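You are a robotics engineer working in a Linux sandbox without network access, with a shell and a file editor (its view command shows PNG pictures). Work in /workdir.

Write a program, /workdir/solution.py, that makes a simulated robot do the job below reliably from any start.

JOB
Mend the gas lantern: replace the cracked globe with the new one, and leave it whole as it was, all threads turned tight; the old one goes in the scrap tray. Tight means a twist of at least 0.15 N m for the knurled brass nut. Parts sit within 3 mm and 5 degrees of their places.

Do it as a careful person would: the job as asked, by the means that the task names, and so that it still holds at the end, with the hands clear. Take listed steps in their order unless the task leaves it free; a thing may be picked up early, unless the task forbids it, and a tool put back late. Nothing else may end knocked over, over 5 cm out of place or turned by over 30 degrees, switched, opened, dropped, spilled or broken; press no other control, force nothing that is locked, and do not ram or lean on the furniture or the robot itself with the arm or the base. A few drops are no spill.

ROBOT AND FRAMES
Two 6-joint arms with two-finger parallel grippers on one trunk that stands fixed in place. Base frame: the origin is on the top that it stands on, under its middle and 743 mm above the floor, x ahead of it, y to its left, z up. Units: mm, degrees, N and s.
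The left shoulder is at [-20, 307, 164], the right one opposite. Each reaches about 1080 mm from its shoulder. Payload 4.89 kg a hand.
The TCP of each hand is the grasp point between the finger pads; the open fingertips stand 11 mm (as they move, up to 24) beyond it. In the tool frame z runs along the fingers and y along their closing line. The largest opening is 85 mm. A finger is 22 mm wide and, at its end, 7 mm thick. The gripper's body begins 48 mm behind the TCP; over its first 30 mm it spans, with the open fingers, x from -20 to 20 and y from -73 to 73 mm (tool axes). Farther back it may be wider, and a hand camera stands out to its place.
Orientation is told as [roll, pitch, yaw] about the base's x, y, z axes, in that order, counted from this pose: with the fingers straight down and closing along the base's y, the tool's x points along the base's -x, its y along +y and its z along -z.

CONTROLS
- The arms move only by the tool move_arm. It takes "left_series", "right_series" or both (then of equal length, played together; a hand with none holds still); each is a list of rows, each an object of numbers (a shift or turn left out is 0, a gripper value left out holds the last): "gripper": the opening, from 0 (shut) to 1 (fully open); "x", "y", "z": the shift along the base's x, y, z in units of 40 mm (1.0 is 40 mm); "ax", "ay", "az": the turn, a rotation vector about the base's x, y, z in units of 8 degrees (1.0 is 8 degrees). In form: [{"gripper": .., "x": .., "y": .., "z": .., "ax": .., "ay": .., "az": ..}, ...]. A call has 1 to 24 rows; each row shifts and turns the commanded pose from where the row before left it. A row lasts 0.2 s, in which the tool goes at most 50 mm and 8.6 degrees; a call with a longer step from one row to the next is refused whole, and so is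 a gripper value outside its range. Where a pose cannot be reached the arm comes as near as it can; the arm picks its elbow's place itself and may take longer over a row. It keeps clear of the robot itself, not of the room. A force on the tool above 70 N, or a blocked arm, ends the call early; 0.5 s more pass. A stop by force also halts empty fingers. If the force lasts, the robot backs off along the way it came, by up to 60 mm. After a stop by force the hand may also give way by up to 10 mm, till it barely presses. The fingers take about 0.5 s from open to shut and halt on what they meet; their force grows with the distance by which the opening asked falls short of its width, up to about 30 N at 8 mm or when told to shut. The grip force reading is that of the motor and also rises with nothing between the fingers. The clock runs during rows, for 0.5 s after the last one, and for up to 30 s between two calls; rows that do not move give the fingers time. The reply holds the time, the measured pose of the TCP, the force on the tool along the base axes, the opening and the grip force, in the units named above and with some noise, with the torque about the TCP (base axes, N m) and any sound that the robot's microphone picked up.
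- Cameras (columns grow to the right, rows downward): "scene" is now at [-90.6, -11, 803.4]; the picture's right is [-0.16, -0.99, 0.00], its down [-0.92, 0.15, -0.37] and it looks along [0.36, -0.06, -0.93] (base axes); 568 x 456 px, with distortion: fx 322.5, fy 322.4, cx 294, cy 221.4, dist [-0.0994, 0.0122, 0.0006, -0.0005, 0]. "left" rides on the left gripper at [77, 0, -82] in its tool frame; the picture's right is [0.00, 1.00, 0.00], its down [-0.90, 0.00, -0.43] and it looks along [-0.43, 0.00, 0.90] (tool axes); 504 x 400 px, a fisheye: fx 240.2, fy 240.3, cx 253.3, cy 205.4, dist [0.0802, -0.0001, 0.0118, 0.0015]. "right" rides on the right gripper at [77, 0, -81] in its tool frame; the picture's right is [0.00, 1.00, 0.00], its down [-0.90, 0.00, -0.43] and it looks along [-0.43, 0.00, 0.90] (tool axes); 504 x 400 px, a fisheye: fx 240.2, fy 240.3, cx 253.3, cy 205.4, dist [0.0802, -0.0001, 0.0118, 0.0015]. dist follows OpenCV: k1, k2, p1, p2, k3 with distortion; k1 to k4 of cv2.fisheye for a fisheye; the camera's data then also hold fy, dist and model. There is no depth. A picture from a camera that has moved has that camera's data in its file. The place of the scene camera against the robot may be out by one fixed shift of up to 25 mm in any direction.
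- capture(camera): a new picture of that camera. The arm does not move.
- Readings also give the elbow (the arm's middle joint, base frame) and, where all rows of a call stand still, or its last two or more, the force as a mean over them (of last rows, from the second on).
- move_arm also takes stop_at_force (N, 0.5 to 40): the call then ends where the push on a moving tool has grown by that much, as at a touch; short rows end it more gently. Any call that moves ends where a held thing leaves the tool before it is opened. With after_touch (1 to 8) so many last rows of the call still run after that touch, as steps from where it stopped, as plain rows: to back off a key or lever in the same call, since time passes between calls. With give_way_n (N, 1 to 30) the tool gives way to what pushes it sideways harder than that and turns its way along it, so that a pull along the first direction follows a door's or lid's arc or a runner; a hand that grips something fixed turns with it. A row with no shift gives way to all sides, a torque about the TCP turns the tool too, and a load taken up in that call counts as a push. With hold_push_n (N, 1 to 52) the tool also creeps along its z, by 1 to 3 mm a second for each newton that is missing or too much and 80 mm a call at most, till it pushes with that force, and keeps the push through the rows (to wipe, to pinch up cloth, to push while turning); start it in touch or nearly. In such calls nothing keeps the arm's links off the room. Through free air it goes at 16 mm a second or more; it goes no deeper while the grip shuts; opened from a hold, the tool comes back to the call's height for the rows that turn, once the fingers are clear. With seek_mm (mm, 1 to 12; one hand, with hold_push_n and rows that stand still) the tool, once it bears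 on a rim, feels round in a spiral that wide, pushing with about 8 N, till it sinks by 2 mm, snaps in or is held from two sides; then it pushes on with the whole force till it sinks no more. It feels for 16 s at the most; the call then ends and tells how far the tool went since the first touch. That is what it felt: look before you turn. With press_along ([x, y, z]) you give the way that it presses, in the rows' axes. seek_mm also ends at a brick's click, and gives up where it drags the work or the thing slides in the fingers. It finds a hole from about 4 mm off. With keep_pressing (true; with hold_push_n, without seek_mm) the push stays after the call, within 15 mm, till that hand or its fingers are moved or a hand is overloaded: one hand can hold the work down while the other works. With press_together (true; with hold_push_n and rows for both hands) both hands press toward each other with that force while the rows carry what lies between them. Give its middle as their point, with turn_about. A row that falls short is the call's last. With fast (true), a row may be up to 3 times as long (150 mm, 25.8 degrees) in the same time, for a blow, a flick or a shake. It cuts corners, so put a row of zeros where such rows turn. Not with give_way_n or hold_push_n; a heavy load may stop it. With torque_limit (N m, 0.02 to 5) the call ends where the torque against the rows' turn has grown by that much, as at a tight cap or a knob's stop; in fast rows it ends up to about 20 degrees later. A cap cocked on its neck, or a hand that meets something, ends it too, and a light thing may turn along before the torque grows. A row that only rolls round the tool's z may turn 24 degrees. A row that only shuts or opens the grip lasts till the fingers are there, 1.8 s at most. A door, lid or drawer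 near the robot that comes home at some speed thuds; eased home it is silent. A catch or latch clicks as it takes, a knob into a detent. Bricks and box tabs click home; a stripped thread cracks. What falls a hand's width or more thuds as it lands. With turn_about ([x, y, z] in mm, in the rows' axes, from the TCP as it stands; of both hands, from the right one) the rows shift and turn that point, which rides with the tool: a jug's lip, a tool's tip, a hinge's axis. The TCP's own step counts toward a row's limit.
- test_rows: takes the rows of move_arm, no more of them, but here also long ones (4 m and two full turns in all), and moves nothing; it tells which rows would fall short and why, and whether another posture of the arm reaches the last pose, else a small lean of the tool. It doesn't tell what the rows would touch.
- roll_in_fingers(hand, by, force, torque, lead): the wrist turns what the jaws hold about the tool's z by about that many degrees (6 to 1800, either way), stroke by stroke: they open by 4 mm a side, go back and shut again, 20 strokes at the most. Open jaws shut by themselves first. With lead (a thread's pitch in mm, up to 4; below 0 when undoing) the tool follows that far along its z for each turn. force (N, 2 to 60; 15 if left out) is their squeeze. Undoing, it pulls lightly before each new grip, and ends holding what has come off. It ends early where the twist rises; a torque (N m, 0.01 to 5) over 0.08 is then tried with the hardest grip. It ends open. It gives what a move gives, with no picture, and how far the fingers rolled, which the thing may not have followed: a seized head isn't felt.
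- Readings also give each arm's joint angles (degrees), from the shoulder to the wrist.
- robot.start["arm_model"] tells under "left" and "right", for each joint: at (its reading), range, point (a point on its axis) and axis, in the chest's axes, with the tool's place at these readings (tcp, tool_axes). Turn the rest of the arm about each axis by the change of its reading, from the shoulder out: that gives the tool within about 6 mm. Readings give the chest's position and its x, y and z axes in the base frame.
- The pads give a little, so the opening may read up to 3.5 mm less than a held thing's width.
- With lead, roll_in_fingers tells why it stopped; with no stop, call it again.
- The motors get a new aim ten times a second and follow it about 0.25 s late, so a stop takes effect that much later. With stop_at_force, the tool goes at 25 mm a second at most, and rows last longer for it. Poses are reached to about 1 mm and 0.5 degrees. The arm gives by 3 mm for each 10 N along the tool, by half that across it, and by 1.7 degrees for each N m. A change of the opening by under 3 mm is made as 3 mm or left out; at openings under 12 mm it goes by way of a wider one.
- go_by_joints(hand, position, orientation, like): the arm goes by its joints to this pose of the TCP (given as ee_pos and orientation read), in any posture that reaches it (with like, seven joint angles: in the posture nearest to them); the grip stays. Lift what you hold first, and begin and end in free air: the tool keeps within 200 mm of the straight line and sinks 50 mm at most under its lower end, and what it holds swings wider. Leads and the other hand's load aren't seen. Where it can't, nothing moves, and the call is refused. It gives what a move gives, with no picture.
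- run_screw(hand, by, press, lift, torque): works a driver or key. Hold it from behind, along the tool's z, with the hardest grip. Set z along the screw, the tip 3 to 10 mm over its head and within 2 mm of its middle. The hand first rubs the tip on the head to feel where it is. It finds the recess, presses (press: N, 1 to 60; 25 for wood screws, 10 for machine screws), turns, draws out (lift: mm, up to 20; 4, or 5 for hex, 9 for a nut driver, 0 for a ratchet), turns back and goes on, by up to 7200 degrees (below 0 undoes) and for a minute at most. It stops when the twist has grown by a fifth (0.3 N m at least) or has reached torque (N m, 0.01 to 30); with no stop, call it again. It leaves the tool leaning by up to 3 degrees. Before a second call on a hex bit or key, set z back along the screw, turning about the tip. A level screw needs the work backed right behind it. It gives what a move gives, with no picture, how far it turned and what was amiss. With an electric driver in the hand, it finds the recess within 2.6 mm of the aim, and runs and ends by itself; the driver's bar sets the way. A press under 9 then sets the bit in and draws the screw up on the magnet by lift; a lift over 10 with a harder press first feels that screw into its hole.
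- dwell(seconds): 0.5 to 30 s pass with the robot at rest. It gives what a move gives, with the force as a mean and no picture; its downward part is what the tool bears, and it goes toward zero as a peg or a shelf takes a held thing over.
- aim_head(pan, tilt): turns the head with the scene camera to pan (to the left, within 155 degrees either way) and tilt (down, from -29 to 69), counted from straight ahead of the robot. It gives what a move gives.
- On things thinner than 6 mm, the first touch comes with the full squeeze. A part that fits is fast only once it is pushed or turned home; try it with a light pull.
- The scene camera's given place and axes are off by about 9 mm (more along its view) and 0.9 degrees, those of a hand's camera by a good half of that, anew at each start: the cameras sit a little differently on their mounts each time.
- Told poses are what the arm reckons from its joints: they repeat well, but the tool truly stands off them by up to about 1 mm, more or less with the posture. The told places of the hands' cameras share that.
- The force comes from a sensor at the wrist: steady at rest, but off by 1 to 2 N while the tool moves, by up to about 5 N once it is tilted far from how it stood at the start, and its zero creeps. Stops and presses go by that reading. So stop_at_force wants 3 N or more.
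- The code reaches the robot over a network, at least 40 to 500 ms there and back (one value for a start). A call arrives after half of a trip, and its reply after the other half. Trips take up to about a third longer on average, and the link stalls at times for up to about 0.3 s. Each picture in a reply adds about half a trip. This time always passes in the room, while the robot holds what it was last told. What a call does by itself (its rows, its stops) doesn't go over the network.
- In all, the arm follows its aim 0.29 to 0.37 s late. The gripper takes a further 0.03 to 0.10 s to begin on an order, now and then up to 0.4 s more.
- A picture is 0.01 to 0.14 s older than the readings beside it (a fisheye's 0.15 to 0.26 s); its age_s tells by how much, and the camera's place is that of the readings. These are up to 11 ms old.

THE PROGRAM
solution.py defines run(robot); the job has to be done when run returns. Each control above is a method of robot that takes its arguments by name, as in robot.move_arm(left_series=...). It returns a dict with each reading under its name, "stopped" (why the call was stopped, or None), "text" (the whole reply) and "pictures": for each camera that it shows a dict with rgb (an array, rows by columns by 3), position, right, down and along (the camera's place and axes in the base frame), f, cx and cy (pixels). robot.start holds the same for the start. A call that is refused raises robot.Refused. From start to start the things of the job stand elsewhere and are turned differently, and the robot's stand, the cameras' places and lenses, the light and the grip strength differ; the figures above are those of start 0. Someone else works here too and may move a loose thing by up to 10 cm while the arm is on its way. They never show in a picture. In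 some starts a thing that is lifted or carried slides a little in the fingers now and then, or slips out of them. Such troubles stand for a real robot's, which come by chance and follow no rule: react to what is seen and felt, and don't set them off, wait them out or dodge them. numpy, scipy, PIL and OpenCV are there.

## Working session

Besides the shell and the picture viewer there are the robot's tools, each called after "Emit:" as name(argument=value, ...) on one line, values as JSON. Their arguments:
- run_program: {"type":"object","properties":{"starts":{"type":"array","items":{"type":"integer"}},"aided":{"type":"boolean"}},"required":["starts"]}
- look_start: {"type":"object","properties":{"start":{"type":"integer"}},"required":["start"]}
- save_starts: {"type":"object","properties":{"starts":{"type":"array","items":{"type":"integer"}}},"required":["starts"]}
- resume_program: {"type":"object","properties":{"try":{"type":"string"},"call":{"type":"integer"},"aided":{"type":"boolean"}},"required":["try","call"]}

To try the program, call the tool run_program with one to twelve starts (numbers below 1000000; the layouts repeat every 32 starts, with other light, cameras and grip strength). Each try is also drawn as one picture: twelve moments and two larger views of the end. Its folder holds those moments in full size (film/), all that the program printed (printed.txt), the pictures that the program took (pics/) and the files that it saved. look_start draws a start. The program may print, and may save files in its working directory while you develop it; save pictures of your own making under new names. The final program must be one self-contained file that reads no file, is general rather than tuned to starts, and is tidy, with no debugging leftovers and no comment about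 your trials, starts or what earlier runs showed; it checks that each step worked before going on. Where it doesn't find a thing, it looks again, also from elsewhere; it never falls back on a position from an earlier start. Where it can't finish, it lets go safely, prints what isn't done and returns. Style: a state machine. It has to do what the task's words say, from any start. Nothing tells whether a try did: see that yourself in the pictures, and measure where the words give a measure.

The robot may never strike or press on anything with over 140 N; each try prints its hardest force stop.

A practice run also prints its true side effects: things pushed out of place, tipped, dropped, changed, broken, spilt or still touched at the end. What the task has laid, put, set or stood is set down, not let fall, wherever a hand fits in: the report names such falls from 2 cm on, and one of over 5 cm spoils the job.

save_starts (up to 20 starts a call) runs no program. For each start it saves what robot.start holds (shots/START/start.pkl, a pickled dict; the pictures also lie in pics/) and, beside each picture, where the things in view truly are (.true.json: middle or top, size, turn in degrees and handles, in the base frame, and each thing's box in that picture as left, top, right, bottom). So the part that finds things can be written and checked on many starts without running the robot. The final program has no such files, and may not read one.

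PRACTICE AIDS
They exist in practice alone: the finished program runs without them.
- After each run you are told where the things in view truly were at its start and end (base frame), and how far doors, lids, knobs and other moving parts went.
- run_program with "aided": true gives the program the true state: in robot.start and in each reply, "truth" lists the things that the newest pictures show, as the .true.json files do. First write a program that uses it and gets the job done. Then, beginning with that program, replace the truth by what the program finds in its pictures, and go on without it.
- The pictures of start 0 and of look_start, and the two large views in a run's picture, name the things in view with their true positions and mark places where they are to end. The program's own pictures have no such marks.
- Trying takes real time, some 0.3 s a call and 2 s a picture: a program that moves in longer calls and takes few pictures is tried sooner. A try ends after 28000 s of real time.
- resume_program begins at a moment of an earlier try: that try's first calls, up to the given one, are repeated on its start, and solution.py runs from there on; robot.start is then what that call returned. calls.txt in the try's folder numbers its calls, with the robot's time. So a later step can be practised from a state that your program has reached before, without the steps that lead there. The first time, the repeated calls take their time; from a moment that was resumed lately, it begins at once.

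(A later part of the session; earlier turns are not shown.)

```bash
cd /workdir && cat src/a_head.py src/b_arm.py src/c_motion.py
```

```text
"""Mend the gas lantern: nut and hood off, globes swapped, hood and nut on.

Units are mm, degrees, N and N m; places are in the robot's base frame.
The parts of this file: arm model, path planning, robot driver, vision, and
the state machine that does the job.
"""
import itertools
from dataclasses import dataclass, field

import cv2
import numpy as np
from scipy.spatial.transform import Rotation

HANDS = ("left", "right")
OTHER = {"left": "right", "right": "left"}
UP = np.array([0.0, 0.0, 1.0])
FINGERS_DOWN = np.diag([-1.0, 1.0, -1.0])
FULL_OPENING = 85.0


class Trouble(Exception):
    """A step did not work."""


def unit(v):
    return v / np.maximum(np.linalg.norm(v, axis=-1, keepdims=True), 1e-9)


def dot(a, b):
    return np.sum(a * b, axis=-1)


def wrap(angle):
    return (angle + 180.0) % 360.0 - 180.0


def turn(rotation_vector):
    return Rotation.from_rotvec(rotation_vector, degrees=True).as_matrix()


def turn_vector(matrix):
    return Rotation.from_matrix(matrix).as_rotvec(degrees=True)


def turn_between(a, b):
    """The shortest rotation vector that takes direction a to direction b."""
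    normal = np.cross(a, b)
    return unit(normal) * angle_between(a, b)


def angle_between(a, b):
    return np.degrees(np.arctan2(np.linalg.norm(np.cross(a, b)), dot(a, b)))


def compass(angle):
    """The level unit vector at this angle from the base's x."""
    angle = np.radians(angle)
    return np.stack([np.cos(angle), np.sin(angle), 0.0 * angle], axis=-1)


def bearing(v):
    return np.degrees(np.arctan2(v[..., 1], v[..., 0]))


def level_distance(a, b):
    return np.linalg.norm(np.asarray(a)[..., :2] - np.asarray(b)[..., :2], axis=-1)


def at_height(point, z):
    return np.array([point[0], point[1], z])


# ---------------------------------------------------------------- arm model

def capsule_gap(points, a, b, radius):
    along = b - a
    share = np.clip(dot(points - a, along) / np.maximum(dot(along, along), 1e-9), 0, 1)
    return np.linalg.norm(points - a - share[..., None] * along, axis=-1) - radius


def capsule(a, b, radius):
    """An obstacle is a function that gives the distance of points from it."""
    return lambda points: capsule_gap(points, np.asarray(a, float), np.asarray(b, float), radius)


def outside_gap(*excess):
    excess = np.stack(excess, axis=-1)
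    return np.linalg.norm(np.maximum(excess, 0), axis=-1) + np.minimum(excess.max(axis=-1), 0)


def pillar(foot, radius, height):
    return lambda points: outside_gap(level_distance(points, foot) - radius,
                                      points[..., 2] - foot[2] - height)


def block(foot, yaw, length, width, height):
    return lambda points: outside_gap(np.abs((points - foot) @ compass(yaw)) - length / 2,
                                      np.abs((points - foot) @ compass(yaw + 90)) - width / 2,
                                      points[..., 2] - foot[2] - height)


def tent(foot, yaw, length, depth, ridge):
    """A ridge roof on a rectangle; ridge is its (y, z) in the rectangle's axes."""
    front, back = unit(np.array([[-ridge[1], ridge[0] + depth / 2], [ridge[1], depth / 2 - ridge[0]]]))

    def gap(points):
        x = (points - foot) @ compass(yaw)
        yz = np.stack([(points - foot) @ compass(yaw + 90), (points - foot)[..., 2]], axis=-1) - ridge
        return outside_gap(np.abs(x) - length / 2, np.max([yz @ front, yz @ back, yz[..., 1]], axis=0))
    return gap


HEAD_POLE = ((-5, 0, 105), (-155, 0, 760), 22)
HEAD_STAND = [pillar(np.zeros(3), 58, 45), block(np.array([-28.0, 0, 0]), 0, 196, 66, 108),
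              capsule(*HEAD_POLE), capsule((-140, 0, 790), (-140, 0, 850), 75)]


class Arm:
    """Kinematics and outline of one arm, elbow up and wrist ahead.

    A stance is [bearing, reach, height, twist, lean x, lean y]: the TCP in
    cylinder coordinates about the arm's base, the tool's yaw counted from the
    arm's heading, and its lean as a level rotation vector.
    """

    UPPER, FORE, OFFSET, WRIST, TOOL = 425.0, 392.0, 134.0, 100.0, 242.0

    def __init__(self, model, chest):
        self.shoulder = np.add(model["point"][0], chest)
        self.side = np.sign(model["axis"][0][2])
        self.limits = np.delete(np.array(model["range"], float), 2, axis=0)

    def heading(self, around, reach):
        return around - self.side * np.degrees(np.arcsin(np.minimum(self.OFFSET / reach, 1.0)))

    def stance(self, position, axes):
        around, reach = bearing(position - self.shoulder), level_distance(position, self.shoulder)
        heading = self.heading(around, reach)
        lean = turn_between(-UP, axes[:, 2])
        yaw = bearing(-(turn(-lean) @ axes)[:, 0])
        around += wrap(heading) - heading
        return np.array([around, reach, position[2], wrap(yaw - heading), lean[0], lean[1]])

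    def stance_at(self, position, twist, lean=(0.0, 0.0)):
        return np.r_[self.stance(position, FINGERS_DOWN)[:3], twist, lean[:2]]

    def pose(self, stance):
        """Position and tool axes of one stance or of many."""
        around, reach, height, twist, lean_x, lean_y = np.moveaxis(stance, -1, 0)
        position = (at_height(self.shoulder, 0) + reach[..., None] * compass(around)
                    + height[..., None] * UP)
        yaw = self.heading(around, reach) + twist
        lean = np.stack([lean_x, lean_y, 0 * lean_x], axis=-1)
        return position, turn(lean) @ turn(yaw[..., None] * UP) @ FINGERS_DOWN

    def links(self, stances, opening):
        """Capsules round the links for each stance, and which stances are in reach."""
        tcp, axes = self.pose(stances)
        x, y, z = np.moveaxis(axes, -1, 0)
        centre = tcp - self.TOOL * z
        reach = level_distance(centre, self.shoulder)
        around = stances[:, 0] + wrap(bearing(centre - self.shoulder) - stances[:, 0])
        heading = self.heading(around, reach)
        ahead, aside = compass(heading), self.side * compass(heading + 90)
        down = unit(z - dot(z, aside)[:, None] * aside)
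        link = np.cross(down, compass(heading + 90))
        wrist = centre - self.OFFSET * aside - self.WRIST * link
        span = wrist - self.shoulder
        bend = np.arccos(np.clip((dot(span, span) - self.UPPER ** 2 - self.FORE ** 2)
                                 / (2 * self.UPPER * self.FORE), -1, 1))
        lift = (np.arctan2(dot(span, ahead), span[:, 2])
                - np.arctan2(self.FORE * np.sin(bend), self.UPPER + self.FORE * np.cos(bend)))
        shoulder = self.shoulder + 0 * tcp
        elbow = shoulder + self.UPPER * (np.sin(lift)[:, None] * ahead + np.cos(lift)[:, None] * UP)
        pitch = np.arctan2(-link[:, 2], dot(link, ahead))
        roll = np.arctan2(dot(np.cross(x, link), z), -dot(x, link))
        joints = np.column_stack([self.side * heading, np.degrees(np.column_stack(
            [lift, bend, lift + bend - pitch, np.arccos(dot(z, aside)), self.side * roll]))])
        in_reach = (np.all((joints > self.limits[:, 0] + 2) & (joints < self.limits[:, 1] - 2), axis=1)
                    & (reach > self.OFFSET + 12) & (joints[:, 2] > 18))
        tip = (opening / 2 + 2) * y
        knuckle = (opening / 4 + 32) * y
        return in_reach, {
            "column": (shoulder - 150 * UP, shoulder + 15 * UP, 66),
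            "shoulder": (shoulder + 38 * aside, shoulder + 158 * aside, 62),
            "upper arm": (shoulder + 138 * aside, elbow + 138 * aside, 50),
            "elbow": (elbow + 27 * aside, elbow + 147 * aside, 58),
            "forearm": (elbow + 7 * aside, wrist + 7 * aside, 40),
            "wrist": (wrist - 13 * aside, wrist + 127 * aside, 42),
            "wrist link": (centre - 120 * link, centre, 42),
            "hand": (centre - 20 * z, tcp - 90 * z, 41),
            "camera": (tcp + 45 * x - 115 * z, tcp + 82 * x - 98 * z, 28),
            "knuckles": (tcp - 60 * z - knuckle, tcp - 60 * z + knuckle, 22),
            "finger": (tcp - 50 * z + knuckle, tcp + 4 * z + tip, 13),
            "thumb": (tcp - 50 * z - knuckle, tcp + 4 * z - tip, 13),
        }

    def obstacles(self, stance, opening=FULL_OPENING):
        _, links = self.links(stance[None], opening)
        return [capsule(a[0], b[0], radius) for a, b, radius in links.values()]

    def clearance(self, stances, obstacles, opening=FULL_OPENING, load=()):
        """For each stance the least gap of arm and load to the obstacles and to the arm itself.

        load: capsules in the tool's frame.
        """
        stances = np.atleast_2d(stances)
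        in_reach, links = self.links(stances, opening)
        tcp, axes = self.pose(stances)
        parts = list(links.values()) + [(tcp + axes @ a, tcp + axes @ b, r) for a, b, r in load]
        centres, radii, order = [], [], []
        for index, (a, b, radius) in enumerate(parts[1:], start=1):
            count = 2 + int(np.linalg.norm(b[0] - a[0]) / (0.8 * radius))
            centres.append(np.linspace(a, b, count, axis=1))
            radii += [radius] * count
            order += [index] * count
        centres, radii, order = np.concatenate(centres, axis=1), np.array(radii), np.array(order)
        gap = np.where(in_reach, 200.0, -200.0)
        for obstacle in obstacles:
            gap = np.minimum(gap, (obstacle(centres) - radii).min(axis=1))
        names = list(links)
        for name, first in (("column", "wrist"), ("shoulder", "wrist"), ("upper arm", "wrist"),
                            ("forearm", "hand")):
            a, b, radius = links[name]
            far = order >= names.index(first)
            own = capsule_gap(centres[:, far], a[:, None], b[:, None], radius) - radii[far]
            gap = np.minimum(gap, own.min(axis=1))
        return gap


# ------------------------------------------------------------ path planning

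ROW_SHIFT, ROW_TURN, ROW_ROLL = 42.0, 8.0, 23.5
CARRY_SHIFT = 30.0


def row_count(a, b, shift=ROW_SHIFT):
    """How many rows the way between two stances takes."""
    step = b - a
    if np.allclose(np.delete(step, 3), 0):
        return abs(step[3]) / ROW_ROLL
    length = np.linalg.norm([np.radians(step[0]) * max(a[1], b[1]), step[1], step[2]])
    return max(length / shift, np.linalg.norm([abs(step[0] + step[3]), *step[4:]]) / ROW_TURN)


def fill_in(corners, shift=ROW_SHIFT, density=1.0):
    pieces = [np.linspace(a, b, int(np.ceil(density * row_count(a, b, shift))) + 1)[1:]
              for a, b in zip(corners, corners[1:])]
    return np.vstack([corners[0]] + pieces)


def routes(start, goal):
    """Ways from one stance to another as lists of corners, the quickest first."""
    found = [[start, goal]]
    top, middle = max(start[2], goal[2]), (start + goal) / 2
    for rise, timing in itertools.product((0, 40, 90, 150, 220, 300), ("along", "first", "last", "halfway")):
        up, over = start.copy(), goal.copy()
        up[2] = over[2] = top + rise
        leave, arrive = up.copy(), over.copy()
        if timing == "first":
            leave[3] = goal[3]
        if timing == "last":
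            arrive[3] = start[3]
        for detour, shares in itertools.product((0, 60, -60, 130, -130, 220, -220), ((0.5, 0.5), (0.1, 0.9))):
            ways = [leave + share * (arrive - leave) for share in shares]
            for way, twist in zip(ways, (start[3], goal[3])):
                way[1] = max(middle[1] + detour, Arm.OFFSET + 30)
                way[3] = twist if timing == "halfway" else way[3]
            found.append([start, up, leave, *ways, arrive, over, goal])
    return sorted(found, key=lambda way: sum(row_count(a, b) for a, b in zip(way, way[1:])))


def plan_route(start, goal, clearance):
    """The quickest route that keeps a margin; near its ends it may be as close as they are."""
    end_gaps = clearance(np.array([start, goal]))
    if end_gaps[1] < 0:
        return None
    ways = routes(start, goal)
    for margin in (24.0, 10.0):
        for corners in ways:
            if all(keeps_margin(fill_in(corners, density=density), clearance, end_gaps, margin)
                   for density in (0.4, 3.0)):
                return corners
    return None


def keeps_margin(stances, clearance, end_gaps, margin):
    places = stances[:, 1:2] * compass(stances[:, 0]) + stances[:, 2:3] * UP
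    needed = np.full(len(stances), margin)
    for end, gap in zip(places[[0, -1]], end_gaps):
        away = np.linalg.norm((places - end) * [1, 1, 0.15], axis=1)
        needed = np.minimum(needed, gap - 4 + 0.2 * away)
    return bool(np.all(clearance(stances) >= needed))


# ------------------------------------------------------------- robot driver

def row(shift=(0, 0, 0), rotation=(0, 0, 0), opening=None):
    values = np.r_[np.divide(shift, 40.0), np.divide(rotation, 8.0)]
    result = dict(zip(("x", "y", "z", "ax", "ay", "az"), values.tolist()))
    if opening is not None:
        result["gripper"] = float(np.clip(opening / FULL_OPENING, 0, 1))
    return result


def pause(count):
    return [row()] * count


class Hand:
    """One arm with its gripper: readings, and moves that keep track of the commanded pose."""

    GIVE = np.array([0.15, 0.15, 0.3])

    def __init__(self, robot, name):
        self.robot, self.name = robot, name
        self.arm = Arm(robot.start["arm_model"][name], robot.start["chest position"])
        self.reply = robot.start
        self.force_zero = np.zeros(3)
        self.aim, self.aim_axes = self.position, self.axes

    def reading(self, key):
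        return np.array(self.reply[f"{self.name}_{key}"], float)

    @property
    def position(self):
        return self.reading("ee_pos")

    @property
    def axes(self):
        return Rotation.from_euler("xyz", self.reading("orientation"), degrees=True).as_matrix() @ FINGERS_DOWN

    @property
    def stance(self):
        return self.arm.stance(self.aim, self.aim_axes)

    @property
    def opening(self):
        return float(self.reading("gripper_width"))

    @property
    def force(self):
        return self.reading("wrist_force") - self.force_zero

    def tare(self):
        self.force_zero = self.reading("wrist_force")

    def play(self, rows, **options):
        """Run rows; tells whether they ran to their end without a stop."""
        for first in range(0, len(rows), 24):
            batch = rows[first:first + 24]
            self.reply = self.robot.move_arm(**{f"{self.name}_series": batch}, **options)
            for step in batch:
                self.aim = self.aim + [40 * step[key] for key in ("x", "y", "z")]
                self.aim_axes = turn([8 * step[key] for key in ("ax", "ay", "az")]) @ self.aim_axes
            self._follow_reading()
            if self.reply["stopped"]:
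                return False
        return True

    def _follow_reading(self):
        """Stops and presses move the commanded pose; take that over from the readings."""
        unloaded = self.position - self.GIVE * self.force
        self.aim = np.where(np.abs(unloaded - self.aim) > 1.5, unloaded, self.aim)
        error = turn_vector(self.axes @ self.aim_axes.T)
        self.aim_axes = turn(np.where(np.abs(error) > 1.5, error, 0)) @ self.aim_axes

    def line(self, target, axes=None, shift=CARRY_SHIFT):
        way = np.asarray(target) - self.aim
        rotation = np.zeros(3) if axes is None else turn_vector(axes @ self.aim_axes.T)
        count = 1 + int(max(np.linalg.norm(way) / shift, np.linalg.norm(rotation) / ROW_TURN))
        return [row(way / count, rotation / count)] * count

    def move(self, target, axes=None, shift=CARRY_SHIFT):
        self.play(self.line(target, axes, shift))
        self._expect(target)

    def feel(self, target, force=4.0):
        """Go slowly toward the target; tells whether the tool touched something."""
        return not self.play(self.line(target, shift=4.0), stop_at_force=force)

    def follow(self, corners, shift=ROW_SHIFT):
        positions, axes = self.arm.pose(fill_in(corners, shift))
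        rows = []
        for way, before, after in zip(np.diff(positions, axis=0), axes, axes[1:]):
            rotation = turn_vector(after @ before.T)
            only_rolls = np.linalg.norm(way) < 1e-6 and abs(unit(rotation) @ after[:, 2]) > 0.9999
            count = 1 + int(max(np.linalg.norm(way) / 48, np.linalg.norm(rotation) / (23.9 if only_rolls else 8.4)))
            rows += [row(way / count, rotation / count)] * count
        self.play(rows)
        self._expect(positions[-1])

    def _expect(self, target):
        if self.reply["stopped"] or np.linalg.norm(self.position - target) > 6:
            raise Trouble(f"the {self.name} hand did not get where it was sent")

    def settle(self, target, tolerance=0.5):
        """Work off the rest that friction in the joints leaves of a move."""
        for _ in range(3):
            error = target - self.position
            if np.linalg.norm(error * [1, 1, 0.5]) < tolerance:
                return
            self.play(self.line(self.aim + error))

    def grip(self, opening):
        self.play([row(opening=opening)])

    def roll(self, angle, step=ROW_ROLL, rise=0.0):
        """Rows that turn the tool about its own axis, anticlockwise as seen from behind it."""
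        count = int(np.ceil(abs(angle) / step))
        back = -self.aim_axes[:, 2]
        return [row(rise / count * back, angle / count * back) for _ in range(count)]
```

```bash
cd /workdir && cat src/d_vision.py src/e_things.py
```

```text
# ------------------------------------------------------------------- vision
# A pose is [x, y, z, tilt x, tilt y, yaw]: the middle of a thing's foot, its
# tilt as a level rotation vector, and its turn about its own axis.

def upright(foot, yaw=0.0):
    foot, yaw = np.asarray(foot, float), np.asarray(yaw, float)
    return np.concatenate(np.broadcast_arrays(foot, yaw[..., None] * UP), axis=-1)


def frame_of(poses):
    return turn(poses[..., 3:] * [1, 1, 0]) @ turn(poses[..., 3:] * UP)


def axis_of(pose):
    return frame_of(pose)[:, 2]


def pose_of(foot, frame):
    tilt = turn_between(UP, frame[:, 2])
    return np.r_[foot, tilt[:2], bearing((turn(-tilt) @ frame)[:, 0])]


def to_base(poses, points):
    """Points given in the frames of poses, in the base frame."""
    return poses[..., None, :3] + points @ np.swapaxes(frame_of(poses), -1, -2)


def grid(*ranges):
    return np.stack(np.meshgrid(*ranges, indexing="ij"), axis=-1).reshape(-1, len(ranges)).astype(float)


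def ramp(value, low, high):
    return np.clip((value - low) / (high - low), 0, 1)


def gripper_boxes(position, axes, opening):
    """Boxes (middle, axes, half sizes) round the fingers and the palm."""
    tip, inner = 24.6 - 13.6 * (opening / FULL_OPENING) ** 2, opening / 2
    spans = [(11, inner, inner + 8, tip - 20, tip), (11, inner, inner + 14, tip - 40, tip - 20),
             (14, inner, inner + 30, tip - 60, tip - 40), (19, inner / 2 + 8, inner + 32, -78, tip - 50),
             (14, 0, 45, -78, -50)]
    return [(position + axes @ [0, side * (y0 + y1) / 2, (z0 + z1) / 2], axes,
             np.array([x, (y1 - y0) / 2, (z1 - z0) / 2]))
            for x, y0, y1, z0, z1 in spans for side in (1, -1)]


class View:
    """A picture of a hand's fisheye camera. mount is the hand's correction of the camera's pose."""

    COARSE = 2

    def __init__(self, picture, mount):
        self.mount = mount
        self.told_place = np.array(picture["position"], float)
        self.told_axes = np.column_stack([picture[key] for key in ("right", "down", "along")])
        self.focal = np.array([picture["f"], picture["fy"]])
        self.centre = np.array([picture["cx"], picture["cy"]])
        self.distortion = np.r_[np.array(picture["dist"])[::-1], 1.0]
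        self.rgb = cv2.GaussianBlur(picture["rgb"].astype(np.float32), (0, 0), 0.7)
        self.slopes = [cv2.Scharr(self.rgb, -1, dx, 1 - dx, scale=1 / 32) for dx in (1, 0)]
        self.grain = self._grain()
        self.colours = self._colours()
        rows, columns = np.mgrid[:self.rgb.shape[0]:self.COARSE, :self.rgb.shape[1]:self.COARSE]
        self.own_rays = self._own_rays(np.stack([columns, rows], axis=-1))
        self.free_depth = np.where(self.own_rays[..., 2] > 0.48, 1e4, 0).astype(np.float32)

    def _grain(self):
        """The edges' direction at each pixel as a doubled angle, near 1 long at a clear edge."""
        dx, dy = self.slopes
        xx, yy, xy = (cv2.GaussianBlur(dot(a, b), (0, 0), 1.1) for a, b in ((dx, dx), (dy, dy), (dx, dy)))
        return np.dstack([xx - yy, 2 * xy]) / (xx + yy + 30)[..., None]

    def _colours(self):
        """Maps from 0 to 1 of the colours that matter, some of them judged against the table's wood."""
        red, green, blue = np.moveaxis(np.log(self.rgb + 8), -1, 0)
        tints = np.dstack([red - green, green - blue, np.maximum(red, green)])
        desk = self.sample(tints, self.project(grid(range(-100, 500, 15), range(-400, 400, 15), [0])))
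        warm = (desk[:, 0] + desk[:, 1] > 0.25) & (desk[:, 0] < 0.6)
        redder, yellower, lighter = np.moveaxis(tints - np.median(desk[warm | ~warm.any()], axis=0), -1, 0)
        return {"blue": ramp(green - red, 0.05, 0.25) * ramp(blue - green, 0, 0.12),
                "red": ramp(red - green, 0.55, 0.85),
                "brass": ramp(yellower, 0.08, 0.3) * ramp(red - green, 0.8, 0.6),
                "pale": (ramp(redder + yellower, -0.03, -0.18) * ramp(blue - red, 0.4, 0.2)
                         * ramp(lighter, -1.0, -0.6)),
                "wood": ramp(np.hypot(redder, yellower), 0.3, 0.15) * ramp(lighter, -0.7, -0.4),
                "shade": cv2.GaussianBlur(self.rgb[..., 0], (0, 0), 2.0)}

    def _bend(self, angle):
        return angle * np.polyval(self.distortion, angle ** 2)

    def _own_rays(self, pixels):
        flat = (pixels - self.centre) / self.focal
        angles = np.linspace(0, 1.5, 300)
        angle = np.interp(np.linalg.norm(flat, axis=-1, keepdims=True), self._bend(angles), angles)
        return np.concatenate([unit(flat) * np.sin(angle), np.cos(angle)], axis=-1)

    @property
    def place(self):
        return self.told_place + self.told_axes @ self.mount[:3]

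    @property
    def axes(self):
        return self.told_axes @ turn(self.mount[3:])

    def project(self, points):
        own = (points - self.place) @ self.axes
        aside = np.hypot(own[..., 0], own[..., 1]) + 1e-9
        scale = self._bend(np.minimum(np.arctan2(aside, own[..., 2]), 1.5)) / aside
        return self.centre + self.focal * own[..., :2] * scale[..., None]

    def normals(self, points, ahead):
        """Pixels of points on a curve and the curve's normals there; ahead lies a little farther along."""
        pixels = self.project(points)
        return pixels, unit(self.project(ahead) - pixels)[..., ::-1] * [1, -1]

    @staticmethod
    def sample(image, pixels, mode=cv2.INTER_LINEAR):
        flat = pixels.reshape(-1, 2).astype(np.float32)
        table = np.resize(flat, (len(flat) // 1024 + 1, 1024, 2))
        values = cv2.remap(image, table, None, mode).reshape(table.shape[0] * 1024, -1)
        return values[:len(flat)].reshape(pixels.shape[:-1] + image.shape[2:])

    def shows(self, points, pixels=None):
        pixels = self.project(points) if pixels is None else pixels
        free = self.sample(self.free_depth, pixels / self.COARSE, cv2.INTER_NEAREST)
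        return free > np.linalg.norm(points - self.place, axis=-1)

    def hide_box(self, middle, axes, half):
        """Mark what lies behind this box as not shown."""
        rays = (self.own_rays @ (self.axes.T @ axes) + 1e-9).astype(np.float32)
        centre, spread = ((middle - self.place) @ axes).astype(np.float32) / rays, np.abs(np.float32(half) / rays)
        near = np.maximum.reduce(np.moveaxis(centre - spread, -1, 0).copy())
        far = np.minimum.reduce(np.moveaxis(centre + spread, -1, 0).copy())
        np.minimum(self.free_depth, near, out=self.free_depth, where=(near < far) & (near > 0))

    def hide_capsule(self, a, b, radius):
        middle, way = np.add(a, b) / 2, np.subtract(b, a)
        aside = unit(np.cross(way, middle - self.place))
        self.hide_box(middle, np.column_stack([unit(way), aside, np.cross(unit(way), aside)]),
                      np.array([np.linalg.norm(way) / 2 + 0.8 * radius, radius, 0.7 * radius]))

    def hide_round(self, shape, pose):
        rings = [self.project(to_base(pose, (radius + 2) * compass(np.arange(0.0, 360, 15)) + height * UP))
                 for radius, height in shape.profile]
        for pair in zip(rings, rings[1:]):
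            cv2.fillConvexPoly(self.free_depth, cv2.convexHull(np.int32(np.vstack(pair) / self.COARSE + 0.5)), 0)

    def spots(self, colour, height, spacing):
        """Places on a level plane, on a grid of this spacing, where the picture has the colour."""
        rays = self.own_rays @ self.axes.T
        rays = rays[(self.colours[colour][::self.COARSE, ::self.COARSE] > 0.3) & (rays[..., 2] < -0.3)]
        points = self.place + rays * (height - self.place[2]) / rays[:, 2:]
        return np.unique(np.round(points[self.shows(points), :2] / spacing), axis=0) * spacing


def eyes_of(view, poses):
    """The camera's place in the frame of each pose."""
    return np.einsum("nij,ni->nj", frame_of(poses), view.place - poses[:, :3])


class Shape:
    """How a thing looks: patches of its colour, and an outline that subclasses give."""

    def __init__(self, colour, patches):
        self.colour, self.patches = colour, patches

    def hides(self, points, eyes):
        return np.zeros((len(eyes), points.shape[1]), bool)

    def project_patches(self, view, poses):
        points = to_base(poses, self.patches)
        pixels = view.project(points)
        return pixels, view.shows(points, pixels) & ~self.hides(self.patches[None], eyes_of(view, poses))

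    def face_match(self, views, poses):
        """For each pose, how well the thing's face has its colour (0 to 1)."""
        total, count = 0.0, 0.1 * len(self.patches)
        for view in views:
            pixels, shown = self.project_patches(view, poses)
            total = total + dot(view.sample(view.colours[self.colour], pixels), shown)
            count = count + shown.sum(axis=1)
        return total / count

    def edge_match(self, views, poses):
        """For each pose, how well the pictures' edges run along the thing's outline (up to 1)."""
        total, count = 0.0, 0.0
        for view in views:
            own, tangents, real = self.outline(eyes_of(view, poses), spacing=3.0)
            points = to_base(poses, own)
            pixels, normals = view.normals(points, to_base(poses, own + 0.1 * tangents))
            nx, ny = np.moveaxis(normals, -1, 0)
            grain = view.sample(view.grain, pixels)
            shown = real & view.shows(points, pixels)
            total = total + dot(grain[..., 0] * (nx * nx - ny * ny) + grain[..., 1] * 2 * nx * ny, shown)
            count = count + shown.sum(axis=1) + 0.2 * real.sum(axis=1) / len(views)
        return total / count

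    def match(self, views, poses):
        return self.edge_match(views, poses) * (0.4 + 0.6 * self.face_match(views, poses))


class Round(Shape):
    """A thing turned about its axis.

    profile: corners (radius, height, 1 where it shows as a line) from foot to top.
    painted: rings (radius, height) on which it has its colour.
    glass: its lines show on the far side too.
    """

    def __init__(self, colour, profile, painted, glass=False):
        super().__init__(colour, np.vstack([r * compass(np.arange(0.0, 360, 45)) + h * UP for r, h in painted]))
        self.profile, self.marked = np.array(profile, float)[:, :2], np.array(profile)[:, 2] > 0
        self.radius, self.height = self.profile.max(axis=0)
        self.glass = glass

    def outline(self, eyes, spacing):
        """Edge points in the thing's frame, their tangents, and which of them each eye sees."""
        away, facing = np.hypot(eyes[:, :1], eyes[:, 1:2]) + 1e-6, bearing(eyes)[:, None]
        slants = np.vstack([[1, 0], np.diff(self.profile, axis=0), [-1, 0]])
        points, tangents, real = [], [], []
        for (radius, height), marked, below, above in zip(self.profile, self.marked, slants, slants[1:]):
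            angles = np.linspace(0, 360, int(8 + 12 * np.sqrt(radius) / spacing), endpoint=False)
            sight = away * np.cos(np.radians(angles)) - radius, eyes[:, 2:] - height
            lower, upper = (dh * sight[0] - dr * sight[1] > 0 for dr, dh in (below, above))
            points.append(radius * compass(facing + angles) + height * UP)
            tangents.append(compass(facing + angles + 90))
            real.append(lower | upper | self.glass if marked else lower ^ upper)
            dr, dh = above
            if 4 < dh < 75 and dr <= 0.1 * dh:
                graze = (radius + dr / dh * sight[1]) / away
                count = int(1 + 3 * np.sqrt(dh) / spacing)
                share = np.tile((np.arange(count) + 0.5) / count, 2)[:, None]
                outward = compass(facing + np.degrees(np.arccos(np.clip(graze, -1, 1))) * np.repeat([1, -1], count))
                points.append((radius + share * dr) * outward + (height + share * dh) * UP)
                tangents.append(unit(dr * outward + dh * UP))
                real.append(np.repeat(np.abs(graze) < 0.8, 2 * count, axis=1))
        points = np.hstack(points)
        return points, np.hstack(tangents), np.hstack(real) & (self.glass or ~self.hides(points, eyes))

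    def hides(self, points, eyes, margin=-0.15):
        """Which points lie behind the thing, as seen from the eyes above it."""
        sight = eyes[:, None] - points
        drift = sight[..., :2] / np.maximum(sight[..., 2:], 1.0)
        hidden = np.zeros(sight.shape[:2], bool)
        for radius, height in self.profile:
            rise = height - points[..., 2]
            crossing = points[..., :2] + rise[..., None] * drift
            hidden |= (rise > 0.1) & (np.hypot(crossing[..., 0], crossing[..., 1]) < radius + margin)
        return hidden


class Flat(Shape):
    """A rectangle, given by its corners; shares places patches on it."""

    def __init__(self, colour, corners, shares):
        self.corners = np.array(corners, float)
        super().__init__(colour, self.corners[0] + shares @ (self.corners[[1, 3]] - self.corners[0]))

    def outline(self, eyes, spacing):
        sides = np.roll(self.corners, -1, axis=0) - self.corners
        shares = np.linspace(0.1, 0.9, int(36 / spacing))[:, None, None]
        points = (self.corners + shares * sides).reshape(1, -1, 3)
        return points, unit(sides + 0 * shares).reshape(1, -1, 3), np.ones((len(eyes), points.shape[1]), bool)


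class Print(Flat):
    """A printed sheet, known by where it has ink and where bare paper."""

    def __init__(self, corners, size, ink, paper):
        super().__init__("pale", corners, np.vstack([ink, paper]) / size)
        self.pattern = np.r_[np.zeros(len(ink)), np.ones(len(paper))]

    def hides(self, points, eyes):
        front = unit(np.cross(*(self.corners[[1, 3]] - self.corners[0])))
        return np.repeat(unit(eyes - self.corners.mean(axis=0)) @ front[:, None] < 0.2, points.shape[1], axis=1)

    def face_match(self, views, poses):
        total, count = 0.0, 0.6
        for view in views:
            pixels, shown = self.project_patches(view, poses)
            share, paper = shown / (shown.sum(axis=1, keepdims=True) + 1e-6), shown * self.pattern
            seen, printed = (shown * (values - dot(values, share)[:, None])
                             for values in (view.sample(view.colours["shade"], pixels), self.pattern))
            likeness = dot(seen, unit(printed)) / np.sqrt(dot(seen, seen) + 100 * shown.sum(axis=1) + 1)
            paleness = dot(view.sample(view.colours[self.colour], pixels), paper) / (paper.sum(axis=1) + 1)
            weight = dot(printed, printed) / (len(self.pattern) * self.pattern.var())
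            total, count = total + weight * likeness * (0.4 + 0.6 * paleness), count + weight
        return total / count

    def match(self, views, poses):
        return self.face_match(views, poses) + 0.3 * self.edge_match(views, poses)


def find_edges(view, shape, pose, reach):
    """Outline points (in the thing's frame) with the nearest clear edge to each, within reach pixels."""
    own, tangents, real = (part[0] for part in shape.outline(eyes_of(view, pose[None]), spacing=1.0))
    shown = real & view.shows(to_base(pose, own))
    own, tangents = own[shown], tangents[shown]
    pixels, normals = view.normals(to_base(pose, own), to_base(pose, own + 0.1 * tangents))
    along = normals[:, ::-1] * [-1, 1]
    steps = np.arange(-reach - 0.5, reach + 0.6, 0.5)
    probes = (pixels[:, None] + steps[:, None] * normals[:, None]
              + np.array([-1.2, 0, 1.2])[:, None, None, None] * along[:, None])
    slope = np.stack([view.sample(image, probes, cv2.INTER_CUBIC).mean(axis=0) for image in view.slopes], axis=-1)
    strength, skew = (np.linalg.norm(dot(slope, way[:, None, None]), axis=-1) for way in (normals, along))
    before, here, after = strength[:, :-2], strength[:, 1:-1], strength[:, 2:]
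    clarity = here / (here + 6) * ((here > before) & (here >= after) & (here > 2.5 * skew[:, 1:-1] + 1.5))
    best = np.arange(len(own)), np.argmax(clarity * np.exp(-0.5 * (steps[1:-1] / reach) ** 2), axis=1)
    offset = steps[1:-1] + 0.25 * (after - before) / np.maximum(2 * here - before - after, 1e-6)
    return own, pixels + np.clip(offset[best], -reach, reach)[:, None] * normals, normals, clarity[best]


def refine(views, shape, guess, spread, mount_spread=None, reaches=(4, 3, 2, 2, 1.5, 1.5)):
    """Fit a pose to the edges in the views; spread says how far off the guess may be.

    With mount_spread, the mount that the views share is fitted too.
    """
    mount = views[0].mount
    spread = np.r_[spread, [] if mount_spread is None else mount_spread]
    prior = np.r_[guess, np.zeros(6)][:len(spread)]
    values = np.r_[guess, mount][:len(spread)]

    def misses(values):
        mount[:len(values) - 6] = values[6:]
        return np.concatenate([dot(view.project(to_base(values[:6], own)) - pixels, normals)
                               for view, (own, pixels, normals, _) in zip(views, edges)])

    for reach in reaches:
        edges = [find_edges(view, shape, values[:6], reach) for view in views]
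        clarity = np.concatenate([found[3] for found in edges])
        slopes = np.column_stack([misses(values + step) - misses(values) for step in 0.01 * np.eye(len(values))]) * 100
        for _ in range(4):
            miss = misses(values)
            weighted = slopes.T * clarity / (1 + (3 * miss / reach) ** 2)
            values = values - np.linalg.solve(weighted @ slopes + np.diag(spread ** -2.0),
                                              weighted @ miss + (values - prior) / spread ** 2)
    return values[:6]


def best_of(poses, rate, views, count):
    scores = np.concatenate([rate(views, batch) for batch in np.array_split(poses, 1 + len(poses) // 2000)])
    return poses[np.argsort(-scores)[:count]]


def search(views, shape, poses, play, spread):
    """The pose that fits best, near one of these, and its score.

    play: how far the truth may lie from the nearest of the poses.
    spread: how far the last fit to the edges may move it.
    """
    if not len(poses):
        return None, 0.0
    poses = best_of(poses, shape.face_match, views, 4000)
    scatter = np.random.default_rng(0).uniform(-1, 1, (4, 20, 16, 6))
    scatter[:, :, 0] = 0
    for offsets, scale in zip(scatter, (1, 0.7, 0.45, 0.25)):
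        poses = best_of(poses, shape.match, views, 20)
        poses = (poses[:, None] + scale * offsets[:len(poses)] * play).reshape(-1, 6)
    pose = best_of(poses, shape.match, views, 1)[0]
    if spread is not None:
        pose = refine(views, shape, pose, spread)
    return pose, shape.match(views, pose[None])[0]


# ------------------------------------------------------- things of the job

def lifted(corners, height):
    return [(r, h + height, marked) for r, h, marked in corners]


NUT_PROFILE = [(14.2, 1.2, 0), (14.3, 12, 0), (13.8, 15.6, 1), (11.85, 18.1, 1)]
HOOD_PROFILE = [(47.3, 1, 0), (47.5, 3.1, 0), (29.7, 16.2, 1), (19.5, 22.4, 0), (18.7, 42, 1), (3.9, 42, 1)]
GLOBE_PROFILE = [(25.7, 0.5, 1), (29, 0.5, 0), (28.9, 59.5, 1), (28.8, 70, 1), (25.7, 70, 1)]
TANK_PROFILE = [(58, 0.5, 0), (58.3, 11, 1), (58.3, 28, 1), (58, 38, 0), (50, 53, 0), (28, 62, 0),
                (34, 98, 0), (34.2, 105, 1), (31, 105, 1)]
ROD_TIP = [(3, 212.8, 0), (2, 214, 1)]

NUT = Round("brass", NUT_PROFILE, [(4, 18.1), (10, 18.1), (14.5, 8)])
HOOD = Round("blue", HOOD_PROFILE, [(42, 8), (25, 20), (12, 42)])
GLOBE = Round("pale", GLOBE_PROFILE, [(27.3, 70), (29, 50), (29, 20)], glass=True)
TANK = Round("blue", TANK_PROFILE + [(3, 105, 0), (3, 158, 0)] + ROD_TIP, [(55, 45), (45, 56)])
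HOODED = Round("blue", TANK_PROFILE + lifted(HOOD_PROFILE, 160) + [(3, 202, 0)] + ROD_TIP,
               [(55, 45), (45, 56), (42, 168), (25, 180)])
LANTERN = Round("blue", TANK_PROFILE + lifted(HOOD_PROFILE[:-1], 160) + lifted(NUT_PROFILE, 202),
                [(55, 45), (45, 56), (42, 168), (25, 180)])
TRAY = Flat("red", [(-70, -70, 23), (70, -70, 23), (70, 70, 23), (-70, 70, 23)],
            grid(np.linspace(0.06, 0.94, 5), np.linspace(0.06, 0.94, 5)))
LEAFLET = Print([(-210, -96, 0), (210, -96, 0), (210, 53, 264), (-210, 53, 264)], (420, 300),
                ink=[(317, 63), (377, 63), (332, 37), (362, 37), (332, 89), (362, 89), (198, 38), (222, 38),
                     (211, 100), (66, 163), (86, 163), (345, 221), (75, 77), (50, 285), (110, 285), (170, 285)],
                paper=np.vstack([grid((25, 140, 270), (25, 80, 160, 215)), grid((250, 320, 390), [287]),
                                 grid((110, 305, 395), (175, 205))]))
```

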